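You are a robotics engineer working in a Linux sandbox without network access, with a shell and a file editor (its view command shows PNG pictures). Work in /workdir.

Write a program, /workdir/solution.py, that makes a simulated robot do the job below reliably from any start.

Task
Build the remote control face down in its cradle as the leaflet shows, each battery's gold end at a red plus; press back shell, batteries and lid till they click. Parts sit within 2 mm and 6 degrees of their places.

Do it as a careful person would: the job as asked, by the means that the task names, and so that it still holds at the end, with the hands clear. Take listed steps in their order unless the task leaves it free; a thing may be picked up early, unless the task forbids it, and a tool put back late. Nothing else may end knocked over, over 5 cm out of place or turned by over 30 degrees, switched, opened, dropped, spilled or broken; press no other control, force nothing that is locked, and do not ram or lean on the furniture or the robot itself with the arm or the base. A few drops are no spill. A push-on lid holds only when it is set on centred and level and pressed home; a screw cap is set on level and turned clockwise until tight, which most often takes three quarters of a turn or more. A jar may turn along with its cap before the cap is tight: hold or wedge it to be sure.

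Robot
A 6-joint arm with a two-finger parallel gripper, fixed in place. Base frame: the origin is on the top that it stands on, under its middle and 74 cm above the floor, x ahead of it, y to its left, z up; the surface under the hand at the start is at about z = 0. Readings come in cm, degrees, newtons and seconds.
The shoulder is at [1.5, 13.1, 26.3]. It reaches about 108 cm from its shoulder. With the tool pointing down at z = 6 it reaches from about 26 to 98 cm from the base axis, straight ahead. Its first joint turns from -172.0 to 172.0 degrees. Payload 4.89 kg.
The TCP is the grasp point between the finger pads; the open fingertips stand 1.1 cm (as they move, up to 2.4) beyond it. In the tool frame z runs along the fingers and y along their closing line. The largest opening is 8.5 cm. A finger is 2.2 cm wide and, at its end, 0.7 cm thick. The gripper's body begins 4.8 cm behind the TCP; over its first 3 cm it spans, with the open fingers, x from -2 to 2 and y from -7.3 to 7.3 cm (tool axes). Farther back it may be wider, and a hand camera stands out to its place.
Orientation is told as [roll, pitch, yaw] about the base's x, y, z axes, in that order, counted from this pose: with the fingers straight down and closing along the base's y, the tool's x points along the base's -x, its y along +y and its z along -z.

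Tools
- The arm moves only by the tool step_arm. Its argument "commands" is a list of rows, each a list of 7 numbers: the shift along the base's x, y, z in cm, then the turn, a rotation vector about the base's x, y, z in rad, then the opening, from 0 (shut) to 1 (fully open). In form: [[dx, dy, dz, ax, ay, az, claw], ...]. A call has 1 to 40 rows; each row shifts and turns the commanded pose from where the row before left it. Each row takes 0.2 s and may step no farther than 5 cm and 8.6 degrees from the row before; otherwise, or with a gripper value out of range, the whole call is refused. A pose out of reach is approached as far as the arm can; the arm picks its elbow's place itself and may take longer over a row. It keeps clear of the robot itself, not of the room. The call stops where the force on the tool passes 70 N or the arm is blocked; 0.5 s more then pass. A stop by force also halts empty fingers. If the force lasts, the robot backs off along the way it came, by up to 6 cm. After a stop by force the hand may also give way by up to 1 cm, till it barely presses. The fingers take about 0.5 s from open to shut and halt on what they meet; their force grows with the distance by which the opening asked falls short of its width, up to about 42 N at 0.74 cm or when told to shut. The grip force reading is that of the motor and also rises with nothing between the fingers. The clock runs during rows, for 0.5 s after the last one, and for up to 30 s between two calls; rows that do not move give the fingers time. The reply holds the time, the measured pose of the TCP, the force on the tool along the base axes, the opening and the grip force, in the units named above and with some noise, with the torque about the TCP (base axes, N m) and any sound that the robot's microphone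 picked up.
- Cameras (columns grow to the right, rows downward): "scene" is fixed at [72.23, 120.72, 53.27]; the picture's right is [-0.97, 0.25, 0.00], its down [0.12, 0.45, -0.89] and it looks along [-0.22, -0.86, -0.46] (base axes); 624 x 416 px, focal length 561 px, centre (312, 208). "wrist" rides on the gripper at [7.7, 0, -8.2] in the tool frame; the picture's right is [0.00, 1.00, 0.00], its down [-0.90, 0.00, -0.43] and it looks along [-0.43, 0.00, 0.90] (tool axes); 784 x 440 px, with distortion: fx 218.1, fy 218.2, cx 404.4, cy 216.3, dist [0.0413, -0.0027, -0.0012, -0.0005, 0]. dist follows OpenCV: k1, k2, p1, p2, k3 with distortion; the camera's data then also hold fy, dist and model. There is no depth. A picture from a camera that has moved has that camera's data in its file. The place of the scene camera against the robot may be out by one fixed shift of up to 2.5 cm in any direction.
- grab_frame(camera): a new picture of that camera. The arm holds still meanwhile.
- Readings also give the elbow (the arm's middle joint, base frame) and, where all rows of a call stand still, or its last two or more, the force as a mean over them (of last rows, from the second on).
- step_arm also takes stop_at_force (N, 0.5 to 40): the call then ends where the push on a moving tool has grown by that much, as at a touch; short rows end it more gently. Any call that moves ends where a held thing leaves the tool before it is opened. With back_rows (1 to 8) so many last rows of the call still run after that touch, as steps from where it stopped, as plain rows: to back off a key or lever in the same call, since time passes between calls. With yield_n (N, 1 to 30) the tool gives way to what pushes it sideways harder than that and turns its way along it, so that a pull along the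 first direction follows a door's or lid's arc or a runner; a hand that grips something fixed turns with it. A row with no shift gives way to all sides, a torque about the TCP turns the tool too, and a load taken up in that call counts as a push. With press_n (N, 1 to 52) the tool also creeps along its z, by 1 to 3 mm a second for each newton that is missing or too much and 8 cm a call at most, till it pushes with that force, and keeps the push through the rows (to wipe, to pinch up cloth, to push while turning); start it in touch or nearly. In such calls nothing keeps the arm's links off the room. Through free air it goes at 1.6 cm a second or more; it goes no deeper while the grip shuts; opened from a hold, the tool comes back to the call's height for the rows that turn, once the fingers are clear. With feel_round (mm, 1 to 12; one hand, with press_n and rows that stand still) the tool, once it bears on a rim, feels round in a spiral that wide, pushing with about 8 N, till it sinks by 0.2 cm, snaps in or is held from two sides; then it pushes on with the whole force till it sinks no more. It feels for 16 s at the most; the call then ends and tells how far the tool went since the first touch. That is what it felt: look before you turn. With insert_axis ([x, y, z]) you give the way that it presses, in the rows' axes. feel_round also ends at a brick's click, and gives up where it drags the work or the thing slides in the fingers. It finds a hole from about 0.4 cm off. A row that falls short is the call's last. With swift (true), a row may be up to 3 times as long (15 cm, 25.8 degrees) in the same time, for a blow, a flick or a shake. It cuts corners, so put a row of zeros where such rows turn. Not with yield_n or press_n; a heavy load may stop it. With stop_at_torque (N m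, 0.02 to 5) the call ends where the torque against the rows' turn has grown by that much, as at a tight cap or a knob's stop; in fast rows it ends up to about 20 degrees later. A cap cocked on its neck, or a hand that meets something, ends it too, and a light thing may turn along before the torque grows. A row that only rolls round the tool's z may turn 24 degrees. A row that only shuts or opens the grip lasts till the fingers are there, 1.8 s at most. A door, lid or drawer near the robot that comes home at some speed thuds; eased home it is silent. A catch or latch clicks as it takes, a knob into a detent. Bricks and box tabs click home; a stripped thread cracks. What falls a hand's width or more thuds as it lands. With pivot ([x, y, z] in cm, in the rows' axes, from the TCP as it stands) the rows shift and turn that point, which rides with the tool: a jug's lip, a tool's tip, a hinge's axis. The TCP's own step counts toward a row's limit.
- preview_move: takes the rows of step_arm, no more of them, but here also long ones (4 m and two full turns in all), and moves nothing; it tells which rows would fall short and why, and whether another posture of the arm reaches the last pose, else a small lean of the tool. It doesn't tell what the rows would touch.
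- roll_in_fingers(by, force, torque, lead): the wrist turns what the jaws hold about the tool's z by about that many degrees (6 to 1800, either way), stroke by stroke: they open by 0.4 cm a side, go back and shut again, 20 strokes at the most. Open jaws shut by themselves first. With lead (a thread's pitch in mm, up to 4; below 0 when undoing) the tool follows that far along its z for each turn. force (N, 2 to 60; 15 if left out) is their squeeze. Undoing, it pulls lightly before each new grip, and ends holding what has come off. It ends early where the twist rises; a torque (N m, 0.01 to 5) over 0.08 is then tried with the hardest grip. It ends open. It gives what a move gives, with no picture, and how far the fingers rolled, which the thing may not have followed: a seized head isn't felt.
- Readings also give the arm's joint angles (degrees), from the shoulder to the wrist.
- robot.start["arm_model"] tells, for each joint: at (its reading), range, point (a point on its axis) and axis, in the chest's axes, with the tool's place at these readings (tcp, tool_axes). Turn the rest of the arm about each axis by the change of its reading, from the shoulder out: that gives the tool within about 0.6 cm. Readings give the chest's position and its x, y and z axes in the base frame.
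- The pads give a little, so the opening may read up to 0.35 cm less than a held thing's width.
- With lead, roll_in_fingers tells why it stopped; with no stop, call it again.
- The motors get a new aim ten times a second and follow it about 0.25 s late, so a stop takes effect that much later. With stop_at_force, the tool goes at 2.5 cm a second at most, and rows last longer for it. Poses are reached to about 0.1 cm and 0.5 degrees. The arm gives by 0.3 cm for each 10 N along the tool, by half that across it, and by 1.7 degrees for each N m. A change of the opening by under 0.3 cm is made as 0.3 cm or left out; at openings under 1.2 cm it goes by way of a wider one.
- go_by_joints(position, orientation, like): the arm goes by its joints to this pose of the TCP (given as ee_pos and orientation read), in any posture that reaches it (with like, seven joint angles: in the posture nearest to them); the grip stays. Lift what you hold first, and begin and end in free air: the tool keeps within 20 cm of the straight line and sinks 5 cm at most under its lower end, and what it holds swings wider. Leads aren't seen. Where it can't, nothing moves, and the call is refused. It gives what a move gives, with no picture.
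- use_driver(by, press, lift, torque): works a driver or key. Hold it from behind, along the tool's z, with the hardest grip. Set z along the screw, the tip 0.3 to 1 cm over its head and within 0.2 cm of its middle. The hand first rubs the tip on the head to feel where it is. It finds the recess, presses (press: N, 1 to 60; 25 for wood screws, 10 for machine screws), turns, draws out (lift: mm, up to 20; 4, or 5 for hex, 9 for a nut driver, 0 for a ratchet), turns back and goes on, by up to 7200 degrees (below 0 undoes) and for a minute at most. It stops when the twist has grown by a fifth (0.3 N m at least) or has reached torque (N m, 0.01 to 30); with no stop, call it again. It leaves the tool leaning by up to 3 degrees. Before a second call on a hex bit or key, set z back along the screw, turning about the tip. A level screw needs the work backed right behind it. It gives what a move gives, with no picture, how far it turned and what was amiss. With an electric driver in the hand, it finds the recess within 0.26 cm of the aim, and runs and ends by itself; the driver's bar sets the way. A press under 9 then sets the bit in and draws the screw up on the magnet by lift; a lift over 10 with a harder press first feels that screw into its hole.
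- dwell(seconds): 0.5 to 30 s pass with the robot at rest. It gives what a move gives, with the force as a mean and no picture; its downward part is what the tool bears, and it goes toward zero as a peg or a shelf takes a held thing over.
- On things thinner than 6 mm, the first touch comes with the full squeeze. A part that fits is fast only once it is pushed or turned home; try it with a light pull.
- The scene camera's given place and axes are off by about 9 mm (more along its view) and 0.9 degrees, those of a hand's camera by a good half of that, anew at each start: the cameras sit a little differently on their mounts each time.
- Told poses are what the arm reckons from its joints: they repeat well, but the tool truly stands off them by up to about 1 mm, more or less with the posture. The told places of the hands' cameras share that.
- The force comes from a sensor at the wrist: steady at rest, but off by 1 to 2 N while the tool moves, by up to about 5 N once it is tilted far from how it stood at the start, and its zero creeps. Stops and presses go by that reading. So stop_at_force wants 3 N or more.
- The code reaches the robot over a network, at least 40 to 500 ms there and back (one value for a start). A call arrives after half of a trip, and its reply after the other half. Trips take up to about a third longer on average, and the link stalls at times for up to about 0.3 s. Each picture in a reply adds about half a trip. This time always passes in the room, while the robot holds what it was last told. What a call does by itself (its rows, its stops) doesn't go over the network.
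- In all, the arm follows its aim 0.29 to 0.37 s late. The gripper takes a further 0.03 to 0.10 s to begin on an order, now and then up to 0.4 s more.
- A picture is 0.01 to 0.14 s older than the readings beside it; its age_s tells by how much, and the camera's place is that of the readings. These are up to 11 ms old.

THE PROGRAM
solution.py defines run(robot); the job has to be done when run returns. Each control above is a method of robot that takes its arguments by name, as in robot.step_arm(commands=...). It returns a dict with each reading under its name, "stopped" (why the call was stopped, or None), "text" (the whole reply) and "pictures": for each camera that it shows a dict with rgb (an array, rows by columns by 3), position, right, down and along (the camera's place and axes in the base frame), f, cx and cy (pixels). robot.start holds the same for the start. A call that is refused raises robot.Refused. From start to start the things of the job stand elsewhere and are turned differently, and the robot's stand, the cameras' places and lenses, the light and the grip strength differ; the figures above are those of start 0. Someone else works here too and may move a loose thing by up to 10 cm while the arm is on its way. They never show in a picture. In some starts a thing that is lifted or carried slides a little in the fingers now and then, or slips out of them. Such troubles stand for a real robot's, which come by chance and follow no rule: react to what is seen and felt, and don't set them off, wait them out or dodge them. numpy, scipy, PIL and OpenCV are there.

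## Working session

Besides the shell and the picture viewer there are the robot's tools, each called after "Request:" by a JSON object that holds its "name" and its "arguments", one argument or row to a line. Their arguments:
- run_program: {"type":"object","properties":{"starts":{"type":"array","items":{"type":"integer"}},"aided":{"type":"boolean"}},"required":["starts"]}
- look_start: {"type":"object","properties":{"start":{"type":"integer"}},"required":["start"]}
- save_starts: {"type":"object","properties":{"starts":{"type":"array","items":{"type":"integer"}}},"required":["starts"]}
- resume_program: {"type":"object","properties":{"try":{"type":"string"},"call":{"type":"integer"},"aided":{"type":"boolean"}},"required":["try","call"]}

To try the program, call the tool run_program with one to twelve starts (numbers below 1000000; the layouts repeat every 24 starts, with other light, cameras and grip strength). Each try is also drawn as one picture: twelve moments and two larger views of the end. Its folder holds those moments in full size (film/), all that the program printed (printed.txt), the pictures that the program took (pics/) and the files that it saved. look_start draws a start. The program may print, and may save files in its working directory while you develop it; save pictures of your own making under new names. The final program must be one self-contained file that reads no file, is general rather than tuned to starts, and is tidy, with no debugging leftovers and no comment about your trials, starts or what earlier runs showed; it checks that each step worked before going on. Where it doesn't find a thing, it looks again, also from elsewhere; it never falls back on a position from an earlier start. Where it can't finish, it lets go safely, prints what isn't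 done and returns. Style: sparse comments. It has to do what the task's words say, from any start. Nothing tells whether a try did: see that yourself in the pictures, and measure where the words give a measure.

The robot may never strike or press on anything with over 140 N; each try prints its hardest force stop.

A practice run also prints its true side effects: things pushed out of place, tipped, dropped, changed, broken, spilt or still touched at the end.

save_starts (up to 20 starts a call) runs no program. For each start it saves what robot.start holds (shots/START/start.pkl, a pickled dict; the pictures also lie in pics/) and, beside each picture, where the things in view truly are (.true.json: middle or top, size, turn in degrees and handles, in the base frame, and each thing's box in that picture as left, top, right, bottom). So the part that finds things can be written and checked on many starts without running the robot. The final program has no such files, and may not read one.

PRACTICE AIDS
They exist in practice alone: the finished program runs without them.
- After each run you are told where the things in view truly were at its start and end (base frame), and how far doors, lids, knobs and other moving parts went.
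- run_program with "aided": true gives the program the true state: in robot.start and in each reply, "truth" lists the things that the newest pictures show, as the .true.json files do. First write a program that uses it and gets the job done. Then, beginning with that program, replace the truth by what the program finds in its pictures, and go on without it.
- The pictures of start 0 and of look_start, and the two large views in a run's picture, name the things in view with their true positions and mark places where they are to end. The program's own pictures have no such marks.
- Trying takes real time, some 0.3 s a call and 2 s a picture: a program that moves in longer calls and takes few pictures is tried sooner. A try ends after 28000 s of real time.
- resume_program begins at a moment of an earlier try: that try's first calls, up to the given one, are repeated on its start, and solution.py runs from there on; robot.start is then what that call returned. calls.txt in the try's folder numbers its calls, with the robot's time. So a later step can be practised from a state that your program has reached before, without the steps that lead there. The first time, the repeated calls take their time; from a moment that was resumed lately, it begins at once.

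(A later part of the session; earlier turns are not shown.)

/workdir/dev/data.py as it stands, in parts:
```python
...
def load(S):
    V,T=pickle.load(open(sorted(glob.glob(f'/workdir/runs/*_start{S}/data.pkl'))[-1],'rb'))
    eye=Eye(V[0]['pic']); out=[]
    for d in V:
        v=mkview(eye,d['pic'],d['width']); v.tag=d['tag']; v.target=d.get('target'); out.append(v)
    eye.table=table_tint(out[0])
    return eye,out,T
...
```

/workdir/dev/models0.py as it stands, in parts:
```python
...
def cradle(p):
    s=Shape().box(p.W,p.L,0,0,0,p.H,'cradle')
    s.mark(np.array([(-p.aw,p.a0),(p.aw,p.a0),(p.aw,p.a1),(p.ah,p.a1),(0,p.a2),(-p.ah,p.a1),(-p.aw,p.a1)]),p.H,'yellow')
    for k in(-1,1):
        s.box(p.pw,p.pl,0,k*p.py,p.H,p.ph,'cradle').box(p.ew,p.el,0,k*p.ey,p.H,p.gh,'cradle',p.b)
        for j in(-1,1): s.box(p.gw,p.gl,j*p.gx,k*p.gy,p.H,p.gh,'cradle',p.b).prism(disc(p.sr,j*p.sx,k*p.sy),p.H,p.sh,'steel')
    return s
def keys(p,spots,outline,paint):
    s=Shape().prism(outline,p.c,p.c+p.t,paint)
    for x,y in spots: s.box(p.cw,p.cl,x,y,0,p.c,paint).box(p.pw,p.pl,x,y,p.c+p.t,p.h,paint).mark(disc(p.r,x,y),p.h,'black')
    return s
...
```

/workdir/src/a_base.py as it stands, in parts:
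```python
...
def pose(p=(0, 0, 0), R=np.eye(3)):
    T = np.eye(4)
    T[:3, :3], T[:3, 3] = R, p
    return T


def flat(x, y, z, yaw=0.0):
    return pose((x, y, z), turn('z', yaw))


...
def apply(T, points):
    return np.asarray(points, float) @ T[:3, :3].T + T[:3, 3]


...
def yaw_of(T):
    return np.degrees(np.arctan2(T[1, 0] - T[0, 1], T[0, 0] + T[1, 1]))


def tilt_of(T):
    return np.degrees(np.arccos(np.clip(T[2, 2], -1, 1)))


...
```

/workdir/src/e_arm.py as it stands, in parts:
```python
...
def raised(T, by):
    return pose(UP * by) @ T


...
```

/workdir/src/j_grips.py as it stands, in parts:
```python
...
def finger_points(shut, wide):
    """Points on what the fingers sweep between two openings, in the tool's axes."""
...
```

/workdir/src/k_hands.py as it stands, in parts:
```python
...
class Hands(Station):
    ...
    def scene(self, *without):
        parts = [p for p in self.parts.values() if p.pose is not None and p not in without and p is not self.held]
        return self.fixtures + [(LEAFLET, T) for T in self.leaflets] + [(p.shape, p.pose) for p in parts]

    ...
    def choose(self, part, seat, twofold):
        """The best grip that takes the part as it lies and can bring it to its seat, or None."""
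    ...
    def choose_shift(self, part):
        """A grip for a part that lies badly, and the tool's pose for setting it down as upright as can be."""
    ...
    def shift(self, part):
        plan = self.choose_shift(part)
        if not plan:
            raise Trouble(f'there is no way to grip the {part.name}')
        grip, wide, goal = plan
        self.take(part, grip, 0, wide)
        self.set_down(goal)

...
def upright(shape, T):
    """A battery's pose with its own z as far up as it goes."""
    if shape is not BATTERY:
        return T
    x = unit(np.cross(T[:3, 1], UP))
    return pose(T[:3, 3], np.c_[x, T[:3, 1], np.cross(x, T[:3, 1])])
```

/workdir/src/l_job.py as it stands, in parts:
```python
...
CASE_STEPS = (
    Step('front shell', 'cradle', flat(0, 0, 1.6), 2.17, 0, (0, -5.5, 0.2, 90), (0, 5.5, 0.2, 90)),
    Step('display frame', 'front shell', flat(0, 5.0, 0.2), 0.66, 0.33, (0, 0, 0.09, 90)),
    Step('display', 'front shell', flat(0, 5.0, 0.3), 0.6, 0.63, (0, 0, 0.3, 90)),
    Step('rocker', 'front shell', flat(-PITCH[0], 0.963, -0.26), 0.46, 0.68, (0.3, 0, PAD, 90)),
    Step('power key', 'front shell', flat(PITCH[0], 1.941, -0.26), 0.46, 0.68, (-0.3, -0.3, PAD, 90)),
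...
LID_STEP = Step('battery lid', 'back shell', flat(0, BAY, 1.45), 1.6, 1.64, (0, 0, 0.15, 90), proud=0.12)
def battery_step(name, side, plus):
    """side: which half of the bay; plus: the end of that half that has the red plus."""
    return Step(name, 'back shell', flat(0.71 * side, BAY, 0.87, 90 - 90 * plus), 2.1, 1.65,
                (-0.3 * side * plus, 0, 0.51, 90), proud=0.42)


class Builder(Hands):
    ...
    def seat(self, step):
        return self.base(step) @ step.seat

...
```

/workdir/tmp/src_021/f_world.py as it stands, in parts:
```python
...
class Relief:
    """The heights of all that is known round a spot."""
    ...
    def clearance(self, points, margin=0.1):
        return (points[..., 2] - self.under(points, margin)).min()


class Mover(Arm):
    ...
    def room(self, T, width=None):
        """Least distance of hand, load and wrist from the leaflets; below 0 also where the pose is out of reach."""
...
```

View /workdir/tmp/s.png

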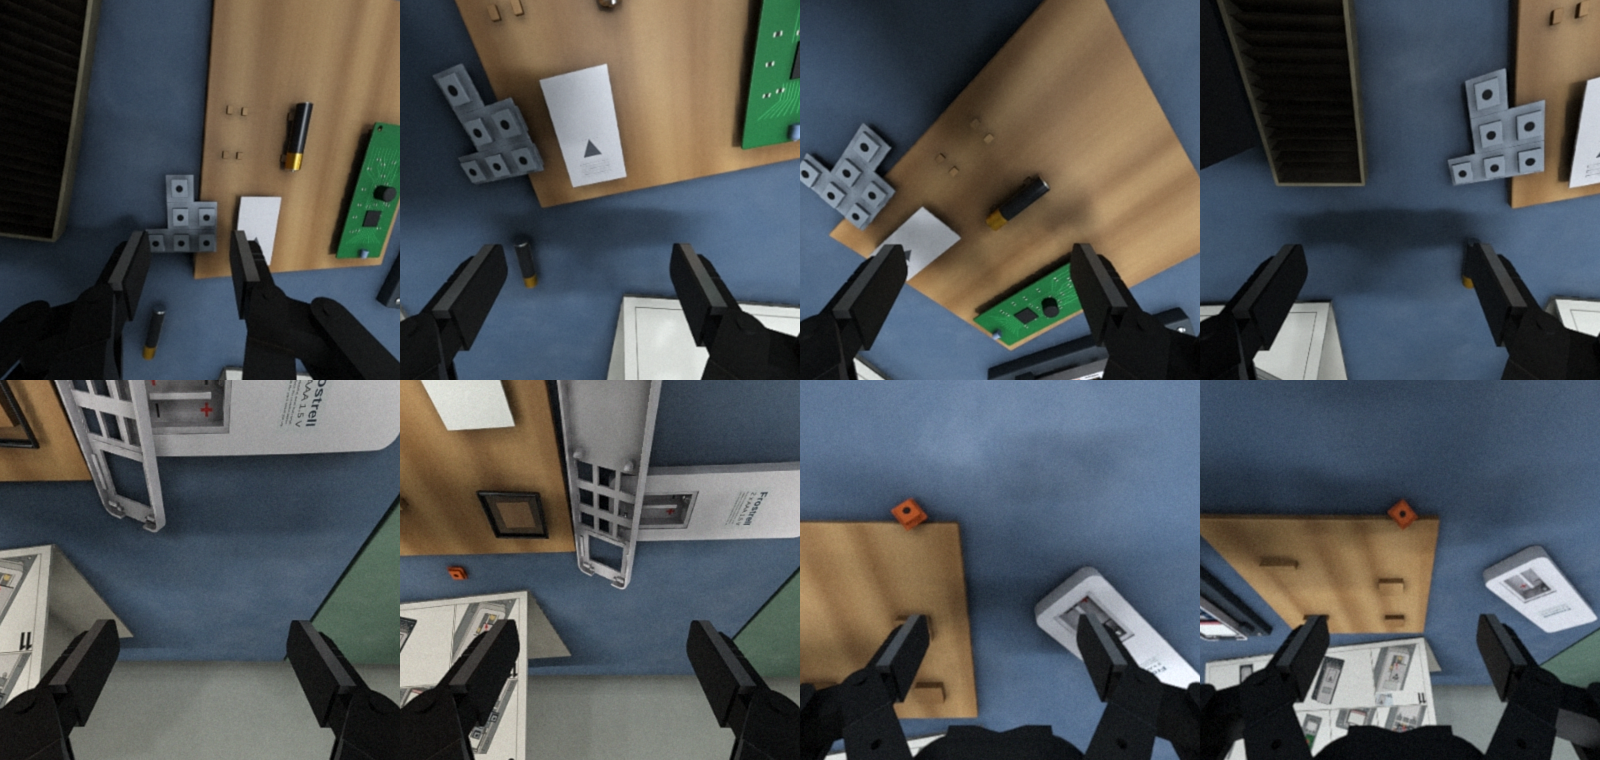

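```bash
cd /workdir; cat dev/t_pin.py; ls tmp/*.pkl; python - <<'E'
import pickle
d=pickle.load(open('shots/0/start.pkl','rb')); print(d.keys())
E
ls shots/3 shots/3/pics; python -c "
import json;d=json.load(open('/workdir/shots/3/pics/'+[f for f in __import__('os').listdir('/workdir/shots/3/pics') if 'true' in f][0]));print(str(d)[:900])"
```

```text
from data import *
from i_survey import *
import sys
TN={'filter':'clogged filter','rocker':'temperature rocker','first battery':'black battery','second battery':'black battery'}
only=sys.argv[1].split(',')
for S in map(int,sys.argv[2:]):
    eye,V,T,st=loadall(S); base=st['fixtures']+[(LEAFLET,L) for L in st['leaflets']]; out=[]; t0=time.time()
    parts=all_parts(); res={}
    for n,P in pickle.load(open(f'/workdir/tmp/sight{S}.pkl','rb')).items(): parts[n].pose=P
    for n,p in parts.items():
        if n=='filter' or p.pose is None or (only!=['all'] and not any(o in n for o in only)): continue
        t=min([t for t in T if t['name']==TN.get(n,n)],key=lambda t:np.linalg.norm(p.middle-t['centre']))
        vs=[v for v in V if v.tag==t['name'] and np.linalg.norm(v.target-t['centre'])<1][:3]
        if not vs: out.append(n+' noviews'); continue
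        known=base+[(q.shape,q.pose) for q in parts.values() if q is not p and q.pose is not None and not (n=='front shell' and q.name=='back shell')]
        sc,P=pin_down(p,p.middle,vs,known,8 if 'shell' in n else 1.5); p.pose=P; res[n]=(P,sc,p.rivals,t)
        d=p.middle-t['centre']; bat='ttery' in n and 'lid' not in n
        dy=0 if bat else wrap(yaw_of(P)-t['yaw']); dt=0 if bat else tilt_of(P)-t['tilt']
        if p.twofold: dy=wrap(2*dy)/2
        bad=np.abs(d).max()>.22 or (abs(dy)>2.5 and t['tilt']<20) or abs(dt)>3 or sc<.3
        if bad: out.append('%s %.2f d%s y%.0f t%.0f/%d'%(n,sc,np.round(d,1),dy,tilt_of(P),t['tilt']))
    if only==['all']: pickle.dump(res,open(f'/workdir/tmp/pin{S}.pkl','wb'))
    print(S,' | '.join(out).replace('0.','.'),'%.0fs'%(time.time()-t0),flush=True)
tmp/cams10.pkl
tmp/cams14.pkl
tmp/cams6.pkl
tmp/par_back.pkl
tmp/par_batt.pkl
tmp/par_cradle.pkl
tmp/par_disp.pkl
tmp/par_frame.pkl
tmp/par_front.pkl
tmp/par_ir.pkl
tmp/par_lid.pkl
tmp/par_mat.pkl
tmp/par_pcb.pkl
tmp/par_power.pkl
tmp/par_rocker.pkl
tmp/pin24.pkl
tmp/pin25.pkl
tmp/pin26.pkl
tmp/pin27.pkl
tmp/pin28.pkl
tmp/pin29.pkl
tmp/pin30.pkl
tmp/pin31.pkl
tmp/pin32.pkl
tmp/pin33.pkl
tmp/pin34.pkl
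tmp/pin35.pkl
tmp/pin36.pkl
tmp/pin37.pkl
tmp/pin38.pkl
tmp/pin39.pkl
tmp/pin40.pkl
tmp/pin41.pkl
tmp/pin42.pkl
tmp/pin43.pkl
tmp/pin44.pkl
tmp/pin45.pkl
tmp/pin46.pkl
tmp/pin47.pkl
tmp/sight24.pkl
tmp/sight25.pkl
tmp/sight26.pkl
tmp/sight27.pkl
tmp/sight28.pkl
tmp/sight29.pkl
tmp/sight30.pkl
tmp/sight31.pkl
tmp/sight32.pkl
tmp/sight33.pkl
tmp/sight34.pkl
tmp/sight35.pkl
tmp/sight36.pkl
tmp/sight37.pkl
tmp/sight38.pkl
tmp/sight39.pkl
tmp/sight40.pkl
tmp/sight41.pkl
tmp/sight42.pkl
tmp/sight43.pkl
tmp/sight44.pkl
tmp/sight45.pkl
tmp/sight46.pkl
tmp/sight47.pkl
dict_keys(['stopped', 'text', 'time_s', 'ee_pos', 'orientation', 'ft_force', 'torque', 'width', 'grip_force', 'joint angles', 'elbow', 'chest position', 'chest axes', 'pictures', 'arm_model'])
shots/3:
pics
start.pkl

shots/3/pics:
000_scene.json
000_scene.png
000_scene.true.json
000_wrist.json
000_wrist.png
000_wrist.true.json
{'time_s': 0.0, 'things': [{'name': 'front shell', 'centre': [83.5, 38.6, 2.0], 'size': [5.5, 16.2, 1.2], 'yaw': -136.0, 'tilt': 30, 'foot_top_z': [0.0, 4.1], 'box': [426, 314, 492, 366]}, {'name': 'display frame', 'centre': [79.5, 33.0, 1.7], 'size': [4.4, 4.0, 0.4], 'yaw': -136.0, 'tilt': 0, 'foot_top_z': [1.5, 1.9], 'box': [422, 319, 447, 338]}, {'name': 'display', 'centre': [73.9, 38.1, 1.7], 'size': [3.9, 3.5, 0.3], 'yaw': -131.0, 'tilt': 0, 'foot_top_z': [1.5, 1.8], 'box': [446, 302, 471, 320]}, {'name': 'key mat', 'centre': [51.2, 37.8, 0.4], 'size': [5.0, 5.6, 0.8], 'yaw': -136.0, 'tilt': 0, 'foot_top_z': [0.0, 0.8], 'box': [453, 196, 489, 228]}, {'name': 'temperature rocker', 'centre': [59.3, 46.6, 0.4], 'size': [1.4, 3.7, 0.8], 'yaw': 153.0, 'tilt': 0, 'foot_top_z': [0.0, 0.8], 'box': [497, 246, 517, 259]}, {'name': 'power key', 'centre': [78.7, 21.4, 0.4], 'size': [1.4, 1.7, 0
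```

```bash
cd /workdir; export OMP_NUM_THREADS=1 OPENBLAS_NUM_THREADS=1; cat > dev/t_plan.py <<'E'
"""offline: which route each part takes in each layout"""
from data import *
import os; os.chdir('/workdir/tmp')
from l_job import *
import sys
class Fake:
    def __init__(s,S): s.start=pickle.load(open(f'/workdir/shots/{S%24}/start.pkl','rb'))
def world(S):
    st=pickle.load(open(sorted(glob.glob(f'/workdir/runs/*_start{S}/station.pkl'))[-1],'rb'))
    b=Builder(Fake(S)); b.cradle,b.trays,b.leaflets=st['cradle'],st['trays'],st['leaflets']; b.home=apply(b.cradle,(0,-10,32))
    for n,P in pickle.load(open(f'/workdir/tmp/sight{S}.pkl','rb')).items(): b.parts[n].pose=P
    for n,r in pickle.load(open(f'/workdir/tmp/pin{S}.pkl','rb')).items():
        p=b.parts[n]; T=upright(p.shape,r[0])
        if tilt_of(T)<(1.2 if p.radius>5 else 5.5): T=pose(apply(T,p.shape.middle))@flat(0,0,0,yaw_of(T))@pose(-p.shape.middle)
        p.pose=T
    return b
STEPS=(*CASE_STEPS,battery_step('first battery',-1,-1),battery_step('second battery',1,1),LID_STEP)
if __name__=='__main__':
  for S in map(int,sys.argv[1:]):
    b=world(S); out=[]; t0=time.time()
    for step in STEPS:
        p=b.parts[step.name]
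        if p.pose is None: out.append(step.name+' lost')
        elif not b.choose(p,b.seat(step),p.twofold):
            pl=b.choose_shift(p)
            out.append('%s t%.0f r%.0f %s'%(step.name,tilt_of(p.pose),np.hypot(*p.pose[:2,3]),'NONE' if not pl else 'shift(w%.1f lean%.0f->t%.0f)'%(pl[0].width,180-tilt_of(p.pose@pl[0].pose),tilt_of(pl[2]@inv(pl[0].pose)))))
        elif tilt_of(p.pose)>1: out.append('%s t%.0f direct'%(step.name,tilt_of(p.pose)))
        p.pose=b.seat(step); p.seated=True
    print('L%d'%(S%24),' | '.join(out),flush=True)
E
cd dev; (python t_plan.py $(seq 24 35) > ../tmp/p1.txt &  python t_plan.py $(seq 36 47) > ../tmp/p2.txt; wait); cat ../tmp/p1.txt ../tmp/p2.txt
```

```text
L0 power key t0 r100 shift(w1.4 lean10->t0)
L1 front shell t9 direct | key mat t13 r33 shift(w3.8 lean3->t0)
L2 front shell t7 direct | display t7 direct | rocker t17 r62 shift(w1.4 lean17->t0) | power key t172 r71 shift(w1.2 lean22->t95) | key mat t0 r60 shift(w5.6 lean0->t0)
L3 front shell t29 r92 NONE | rocker t0 r75 shift(w1.4 lean0->t0) | power key t0 r82 NONE | key mat t0 r64 shift(w5.6 lean0->t0) | back shell t2 direct
L4 front shell t4 direct | power key t44 r81 NONE
L5 front shell t3 direct | power key t0 r71 shift(w1.7 lean0->t0) | key mat t0 r51 shift(w5.0 lean0->t0)
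L6 
L7 rocker t0 r57 shift(w1.4 lean0->t0) | power key t0 r63 shift(w1.4 lean0->t0) | key mat t0 r38 shift(w5.0 lean0->t0) | infrared window t0 r47 shift(w2.2 lean10->t0)
L8 rocker t0 r57 shift(w3.7 lean0->t0) | key mat t0 r39 shift(w5.6 lean0->t0) | infrared window t43 r32 NONE | first battery t0 r28 shift(w1.0 lean20->t0)
L9 front shell t7 direct | power key t164 r65 shift(w1.7 lean55->t95) | key mat t0 r48 shift(w5.0 lean0->t0)
L10 power key t167 r70 shift(w1.2 lean27->t85)
L11 rocker t179 r76 shift(w3.2 lean49->t95) | power key t0 r96 shift(w1.7 lean0->t0) | first battery t0 r29 shift(w1.0 lean10->t0)
L12 power key t0 r54 shift(w1.7 lean0->t0) | key mat t0 r48 shift(w5.0 lean0->t0) | first battery t0 r31 shift(w1.0 lean20->t0)
L13 front shell t5 direct | rocker t52 r83 shift(w3.7 lean22->t10) | power key t0 r74 shift(w1.7 lean0->t0)
L14 front shell t4 direct | key mat t12 direct | infrared window t0 r33 shift(w0.8 lean10->t0)
L15 key mat t30 r56 shift(w3.8 lean0->t5)
L16 rocker t0 r100 shift(w1.4 lean10->t0) | key mat t0 r44 shift(w5.0 lean0->t0) | second battery t0 r50 shift(w1.0 lean10->t0)
L17 rocker t0 r73 shift(w3.7 lean0->t0) | power key t169 r80 shift(w1.3 lean29->t85) | key mat t0 r56 shift(w5.6 lean0->t0) | infrared window t0 r73 shift(w0.8 lean0->t0)
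L18 front shell t6 direct | infrared window t89 r34 shift(w2.2 lean59->t10)
L19 rocker t81 r55 shift(w3.7 lean21->t10) | key mat t0 r55 shift(w5.0 lean0->t0) | first battery t0 r31 shift(w1.0 lean10->t0) | second battery t0 r31 shift(w1.0 lean10->t0)
L20 front shell t8 direct | rocker t0 r43 shift(w3.7 lean0->t0) | power key t0 r63 shift(w1.4 lean0->t0) | key mat t0 r33 shift(w5.0 lean0->t0) | second battery t16 r32 shift(w1.0 lean4->t5)
L21 front shell t6 direct | rocker t0 r99 shift(w3.7 lean10->t0) | key mat t0 r69 shift(w5.0 lean0->t0) | second battery t13 direct
L22 front shell t0 r100 NONE | second battery t0 r29 shift(w1.0 lean20->t0)
L23 power key t173 r75 shift(w1.2 lean33->t85) | key mat t10 r47 shift(w5.0 lean10->t0)
```

```bash
cd /workdir/dev; export OMP_NUM_THREADS=1 OPENBLAS_NUM_THREADS=1; cat t_sight.py; (python t_pin.py all $(seq 24 35) > ../tmp/p1.txt &  python t_pin.py all $(seq 36 47) > ../tmp/p2.txt; wait); cat ../tmp/p1.txt ../tmp/p2.txt
```

```text
from data import *
from i_survey import *
import sys
TN={'filter':'clogged filter','rocker':'temperature rocker','first battery':'black battery','second battery':'black battery'}
for S in map(int,sys.argv[1:]):
    eye,V,T,st=loadall(S); known=st['fixtures']+[(LEAFLET,L) for L in st['leaflets']]; out=[]; t0=time.time()
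    parts=all_parts()
    for n,p in parts.items():
        f=sight(p,st['survey'],st['cradle'],st['trays'],known)
        if not f: out.append(n+':NONE'); continue
        p.score,p.pose=f[0]; known.append((p.shape,p.pose))
        if n=='filter': continue
        t=min([t for t in T if t['name']==TN.get(n,n)],key=lambda t:np.linalg.norm(p.middle-t['centre']))
        d=np.linalg.norm((p.middle-t['centre'])[:2]); dy=wrap(yaw_of(p.pose)-t['yaw']) if 'ttery' not in n or 'lid' in n else 0
        if p.twofold: dy=wrap(2*dy)/2
        o=[s for s,P in f[1:] if np.linalg.norm(apply(P,p.shape.middle)-p.middle)>2]
        if p.score<.35 or p.score<max(o+[0])+.12 and n!='first battery' or d>.8 or abs(dy)>15: out.append('%s %.2f/%.2f'%(n.split()[-1][:3] if 'shell' not in n else n[:3],p.score,max(o+[0]))+(' !%.1f,%.0f'%(d,dy) if d>.8 or abs(dy)>15 else ''))
    pickle.dump({n:p.pose for n,p in parts.items()},open(f'/workdir/tmp/sight{S}.pkl','wb'))
    print(S,'|'.join(out).replace('0.','.'),'%.0fs'%(time.time()-t0),flush=True)
24  32s
25  29s
26 rocker .61 d[-.   .  -.2] y-1 t17/18 30s
27 display frame .65 d[-.1  .  -.2] y1 t0/0 | power key .83 d[-.   .1 -.2] y1 t0/0 | infrared window .70 d[-.1 -.  -.1] y-3 t3/0 31s
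28  29s
29  30s
30 back shell .41 d[ 1.1 -.6  . ] y-0 t0/0 | infrared window .70 d[ .2  .  -. ] y0 t2/0 | first battery .71 d[ .3 -.  -.2] y0 t41/0 | second battery .66 d[ .2 -.  -.1] y0 t20/124 30s
31  33s
32 infrared window -.16 d[-1.7 -2.1 -.8] y35 t43/0 36s
33  33s
34  34s
35  34s
36 rocker .68 d[-.  -.2 -.1] y-0 t0/0 31s
37  30s
38 battery lid .87 d[-.1 -.   .2] y-0 t1/0 30s
39 key mat -.43 d[-1.   1.5 -.9] y153 t30/0 30s
40  30s
41 back shell .85 d[ 4.3 -3.4 -. ] y0 t0/0 31s
42  32s
43  32s
44 front shell .66 d[ .  -.  -.2] y0 t8/8 34s
45 back shell .72 d[-.  -.2 -. ] y-0 t0/0 32s
46  34s
47  33s
```

```bash
cd /workdir/dev; export OMP_NUM_THREADS=1 OPENBLAS_NUM_THREADS=1; (python t_plan.py $(seq 24 35) > ../tmp/p1.txt &  python t_plan.py $(seq 36 47) > ../tmp/p2.txt; wait); cat ../tmp/p1.txt ../tmp/p2.txt | sed 's/ lean0->t0//g; s/power key/pow/g; s/key mat/mat/g; s/front shell/front/g; s/infrared window/ir/g'; grep -n "rivals" -r ../src | head
```

```text
L0 pow t0 r100 shift(w1.4 lean10->t0) | first battery t6 direct
L1 front t9 direct | mat t13 r33 shift(w3.8 lean3->t0)
L2 front t7 direct | display t7 direct | rocker t17 r62 shift(w1.4 lean17->t0) | mat t0 r60 shift(w5.6)
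L3 front t29 r92 NONE | rocker t0 r75 shift(w1.4) | pow t0 r82 NONE | mat t0 r64 shift(w5.6) | back shell t2 direct
L4 front t4 direct | pow t44 r81 NONE
L5 front t3 direct | pow t0 r71 shift(w1.7) | mat t0 r51 shift(w5.0)
L6 
L7 rocker t0 r57 shift(w1.4) | pow t0 r63 shift(w1.4) | mat t0 r38 shift(w5.0) | ir t0 r47 shift(w2.2 lean10->t0)
L8 rocker t0 r57 shift(w3.7) | mat t0 r39 shift(w5.6) | ir t43 r32 NONE | first battery t0 r28 shift(w1.0 lean20->t0)
L9 front t7 direct | mat t0 r48 shift(w5.0)
L10 
L11 rocker t179 r76 shift(w3.2 lean49->t95) | pow t0 r96 shift(w1.7) | first battery t0 r29 shift(w1.0 lean10->t0)
L12 pow t0 r54 shift(w1.7) | mat t0 r48 shift(w5.0) | first battery t0 r31 shift(w1.0 lean20->t0)
L13 front t5 direct | rocker t52 r83 shift(w3.7 lean22->t10) | pow t0 r74 shift(w1.7)
L14 front t4 direct | mat t12 direct | ir t0 r33 shift(w0.8 lean10->t0)
L15 mat t30 r56 shift(w3.8 lean0->t5)
L16 rocker t0 r100 shift(w1.4 lean10->t0) | mat t0 r44 shift(w5.0) | second battery t0 r50 shift(w1.0 lean10->t0)
L17 rocker t0 r73 shift(w3.7) | mat t0 r56 shift(w5.6) | ir t0 r73 shift(w0.8)
L18 front t6 direct | ir t89 r34 shift(w2.2 lean59->t10)
L19 front t1 direct | rocker t80 r55 shift(w3.7 lean20->t10) | mat t0 r55 shift(w5.0) | first battery t0 r31 shift(w1.0 lean10->t0) | second battery t0 r31 shift(w1.0 lean10->t0)
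L20 front t8 direct | rocker t0 r43 shift(w3.7) | pow t0 r63 shift(w1.4) | mat t0 r33 shift(w5.0) | second battery t16 r32 shift(w1.0 lean4->t5)
L21 front t6 direct | rocker t0 r99 shift(w3.7 lean10->t0) | mat t0 r69 shift(w5.0) | second battery t13 direct
L22 front t0 r100 NONE | second battery t0 r29 shift(w1.0 lean20->t0)
L23 mat t10 r47 shift(w5.0 lean10->t0)
../src/i_survey.py:120:    part.rivals = list(zip(scores, rests, poses))  # devgrep: ../src/__pycache__/i_survey.cpython-313.pyc: binary file matches
```

```bash
cd /workdir; dev/L 029_start50 | sed -n '/checkpoint back_shell/,/checkpoint first/p' | cut -c1-170 | head -12; dev/L 029_start53 | sed -n '/checkpoint key_mat/,/checkpoint circ/p' | cut -c1-170; for s in 48 49 50 51 52 53; do cut -d' ' -f3- runs/029_start$s/texts.txt | sed 's/\[.*//' | sed 's/[0-9.]\+/N/g' | sort | uniq -c | sort -rn | cut -c1-200 | head -12; done | sort -k2 -u | cut -c1-220
```

```text
== checkpoint back_shell call 448
inspect back shell .86 (78.49 42.97 -.02 y58.1 t0.3) # 34
take back shell .90 (78.49 42.99 -.04 y58.1 t0.0) .01 .03
at grip [-.06 -.01 .02] None
gripped 5.47 5.48 18.50 [-.80 .30 -.50]
!TROUBLE the back shell has slipped out
inspect back shell .82 (74.53 39.86 .01 y56.9 t0.3) # 35
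take back shell .90 (74.52 39.86 .01 y56.9 t0.0) .02 .03
at grip [-.03 .00 -.03] None
gripped 5.53 5.48 19.40 [.70 -.50 1.50]
hold .57 [.00 .01 -.01] [.04 .00 .00] 5.53 19.40 # 36 # 37
put (-.02 .03 .20 y0.2 t0.1) .02 [-.20 -.50 -.10]
== checkpoint key_mat call 282
inspect key mat .75 (39.83 32.09 -.02 y144.0 t0.1) # 21
take key mat .75 (39.83 32.08 -.02 y143.9 t0.0) .02 .06
ground -.02
at grip [.01 -.01 .03] None
gripped 5.61 5.60 8.20 [-.20 .00 .00]
hold .25 [.01 .00 -.12] [.23 .00 .00] 5.61 8.80 # 22
!SLID .29 [1.00 -2.70 .45] [-.02 .02 .27] # 23
put (-.04 .00 .93 y0.3 t0.4) .90 [-.60 -.50 .70]
sighted .52 (.00 .00 .00 y-.4 t0.0) # 24
touch .05
== checkpoint infrared_window call 323
inspect infrared window .72 (35.30 22.29 .03 y-11.3 t1.4) # 25
outward (35.30 22.29 .03 y-11.3 t1.4) .07
take infrared window .79 (35.31 22.32 .03 y-11.2 t0.0) .01 .10
at grip [-.06 .02 .01] None
gripped .81 .78 29.50 [-.50 .10 .70]
!TROUBLE the infrared window has slipped out
inspect infrared window .77 (35.93 21.41 .03 y-2.5 t1.9) # 26
outward (35.92 21.42 .03 y-2.7 t1.5) .05
take infrared window .75 (35.92 21.45 .03 y-2.5 t0.0) .01 .11
at grip [.00 -.06 -.03] None
gripped .81 .78 30.50 [-.40 .10 .60]
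hold .07 [.00 .00 2.21] [-.03 -.03 .00] .81 31.30 # 27
!stuck .50
[-.17 -.12 .01] stopped in row 2: it sank and bears agai # 28
put (.18 -.03 .03 y-.6 t0.7) -.10 [.40 .80 .80]
sighted .59 (.17 -.02 .00 y0.2 t0.0) # 29
inspect infrared window .72 (61.22 17.87 1.82 y45.5 t4.9) # 30
touch -.26
!coax (.17 -.02 .00 y-.4 t0.0) .01
sighted .63 (.04 .05 .00 y-.5 t0.0) # 31
touch .05
== checkpoint circuit_board call 424
    422  
      2 heard: snap 
      1 out of reach, approached as far as the arm can: row N (row N: joint N at its end (N is at the shoulder); short by N cm and N degrees) 
     18 stopped in row N: the force on the tool changed by as much as was asked; the commanded pose now lies on the row's line, as far along as the tool got 
      1 stopped in row N: the held thing left the tool; the commanded pose is now the measured one 
    195 taken 
      1 the tool went since the first touch: 
```

```bash
cd /workdir/dev; export OMP_NUM_THREADS=1 OPENBLAS_NUM_THREADS=1; cat > t_map.py <<'E'
from t_plan import *
ims=[]
for S in map(int,sys.argv[1:]):
    b=world(S); c=b.cradle[:3,3]; R=Relief(b.scene(),np.array([60,c[1]*.8,0]),52,4); h=R.heights
    im=cv2.applyColorMap(np.uint8(np.clip(h/3,0,1)**.6*255),cv2.COLORMAP_VIRIDIS)
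    for r in (30,95): cv2.circle(im,(int((0-60)*4+R.n),int(R.n+c[1]*.8*4)),r*4,(0,0,255),1)
    cv2.putText(im,'L%d'%(S%24),(4,16),0,.55,(255,255,255),1); ims.append(im)
while len(ims)%4: ims.append(ims[0]*0)
cv2.imwrite('/workdir/tmp/s.png',np.vstack([np.hstack(ims[i:i+4]) for i in range(0,len(ims),4)]))
E
python t_map.py 27 46 45 24 32 42 35 44
```

```text
(no output)
```

View /workdir/tmp/s.png

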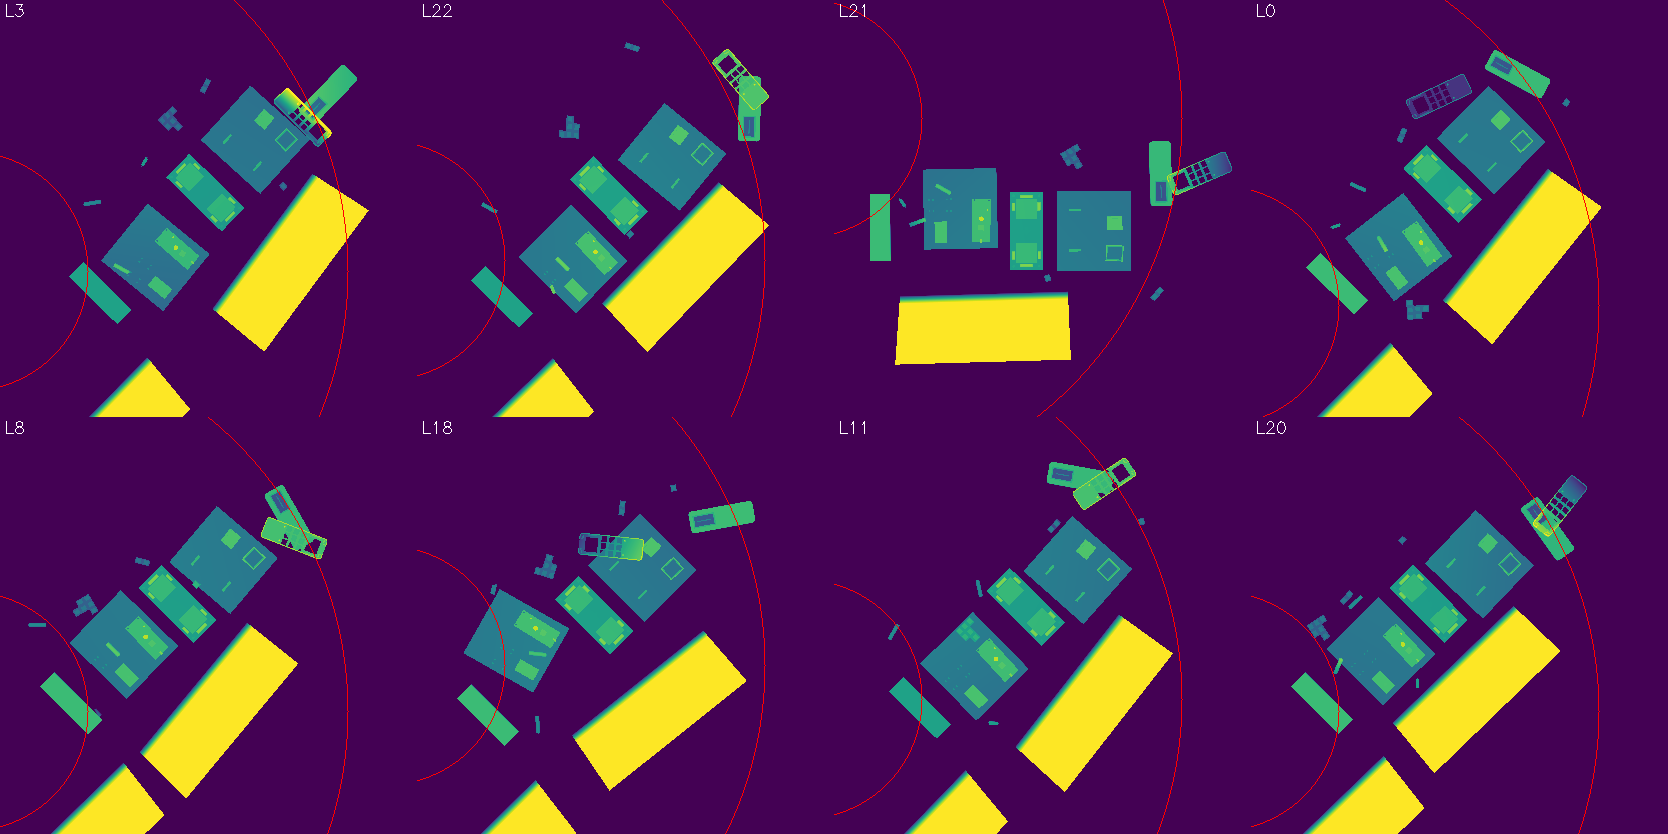

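```bash
cd /workdir/dev; export OMP_NUM_THREADS=1 OPENBLAS_NUM_THREADS=1; python - <<'E'
from t_plan import *
b=world(46); p=b.parts['front shell']; print(pp(p.pose),pp(b.parts['back shell'].pose), b.shoulder, b.links,b.wrist,b.side)
R=Relief(b.scene(p),p.middle)
for g in FITTING_GRIPS[FRONT]:
    if g.cost in (0,3.4/3):
        T=p.pose@g.pose; print(g.point,pp(T),b.room(T),b.room(raised(T,4)),R.clearance(apply(T,finger_points(5.46,6))))
E
```

```text
(88.68 45.19 1.54 y40.8 t0.0) (90.96 37.92 0.03 y-1.2 t0.0) [ 6.   -0.01 26.3 ] (np.float64(42.50020400795972), np.float64(39.20819544127179)) (np.float64(10.007022029935932), np.float64(24.19)) 13.405129000000002
[0.  0.  0.5] (88.68 45.19 3.85 y0.0 t180.0) -1.0 -1.0 1.7919578710295423
[0.  0.  0.5] (88.87 44.98 4.03 y130.8 t172.0) -1.0 -1.0 0.3580724895038778
[0.  0.  0.5] (88.50 45.40 4.03 y130.8 t172.0) -1.0 -1.0 1.8560548286516
[0.  0.  0.5] (88.68 45.19 3.85 y0.0 t180.0) -1.0 -1.0 1.7919578710295423
[0.  0.  0.5] (88.50 45.40 4.03 y-49.2 t172.0) -1.0 -1.0 1.8560548286516
[0.  0.  0.5] (88.87 44.98 4.03 y-49.2 t172.0) -1.0 -1.0 0.3580724895038778
[ 0.  -3.4  0.5] (90.91 42.61 3.85 y0.0 t180.0) -1.0 -1.0 0.1621360936857923
[ 0.  -3.4  0.5] (90.91 42.61 3.85 y0.0 t180.0) -1.0 -1.0 0.1621360936857923
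[0.  3.4 0.5] (86.46 47.76 3.85 y0.0 t180.0) -1.0 -1.0 1.7919578710295423
[0.  3.4 0.5] (86.46 47.76 3.85 y0.0 t180.0) -1.0 -1.0 1.7919578710295423
```

```bash
cd /workdir/dev; export OMP_NUM_THREADS=1 OPENBLAS_NUM_THREADS=1; python - <<'E'
from t_plan import *
import collections
A=collections.defaultdict(list)
for S in range(24,48):
    st=pickle.load(open(sorted(glob.glob(f'/workdir/runs/*_start{S}/station.pkl'))[-1],'rb'))
    seen=set()
    for c in ('scene','wrist'):
      for t in json.load(open(f'/workdir/shots/{S%24}/pics/000_{c}.true.json'))['things']:
        if 'centre' not in t: continue
        k=(t['name'],tuple(t['centre']))
        if k in seen: continue
        seen.add(k); A[t['name']].append(np.r_[apply(inv(st['cradle']),t['centre']),t['size']])
for n,v in A.items():
    v=np.array(v); print('%-22s n%d'%(n,len(v)),np.round(v[:,:3].min(0)),np.round(v[:,:3].max(0)),np.round(np.median(v[:,3:],0)))
E
cp ../start0/pics/000_scene.png ../tmp/s.png
```

```text
front shell            n24 [-44. -27.   1.] [20.  9.  2.] [ 6. 16.  1.]
display frame          n24 [-24.  -5.   1.] [-20.   9.   2.] [4. 4. 0.]
display                n24 [-25. -13.   1.] [-21.   2.   2.] [4. 4. 0.]
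key mat                n24 [-12. -25.   0.] [27. 18.  1.] [5. 6. 1.]
temperature rocker     n24 [-33. -22.   0.] [13. 16.  1.] [1. 4. 1.]
power key              n24 [-36. -23.   0.] [ 5. 13.  1.] [1. 2. 1.]
infrared window        n24 [ -7. -22.   0.] [31. 15.  1.] [3. 1. 1.]
circuit board          n24 [10. -8.  2.] [15.  9.  2.] [ 5. 11.  1.]
back shell             n24 [-41. -17.   0.] [-32.  11.   1.] [ 6. 16.  2.]
black battery          n48 [  5. -24.   0.] [31. 24.  2.] [1. 4. 1.]
battery lid            n24 [20. -2.  2.] [25. 12.  2.] [3. 5. 0.]
parts board            n27 [-18. -10.   0.] [20.  6.  1.] [18. 20.  2.]
clogged filter         n15 [36. -1.  1.] [37. -1.  1.] [17.  5.  2.]
remote control leaflet n12 [-5. 25. 13.] [11. 30. 13.] [42. 19. 26.]
black thumb nut        n5 [49. -3.  5.] [49. -2.  5.] [3. 3. 1.]
grille                 n1 [59. -3.  4.] [59. -3.  4.] [23.  6.  1.]
filter cassette leaflet n4 [59. 28. 13.] [59. 29. 13.] [42. 19. 26.]
```

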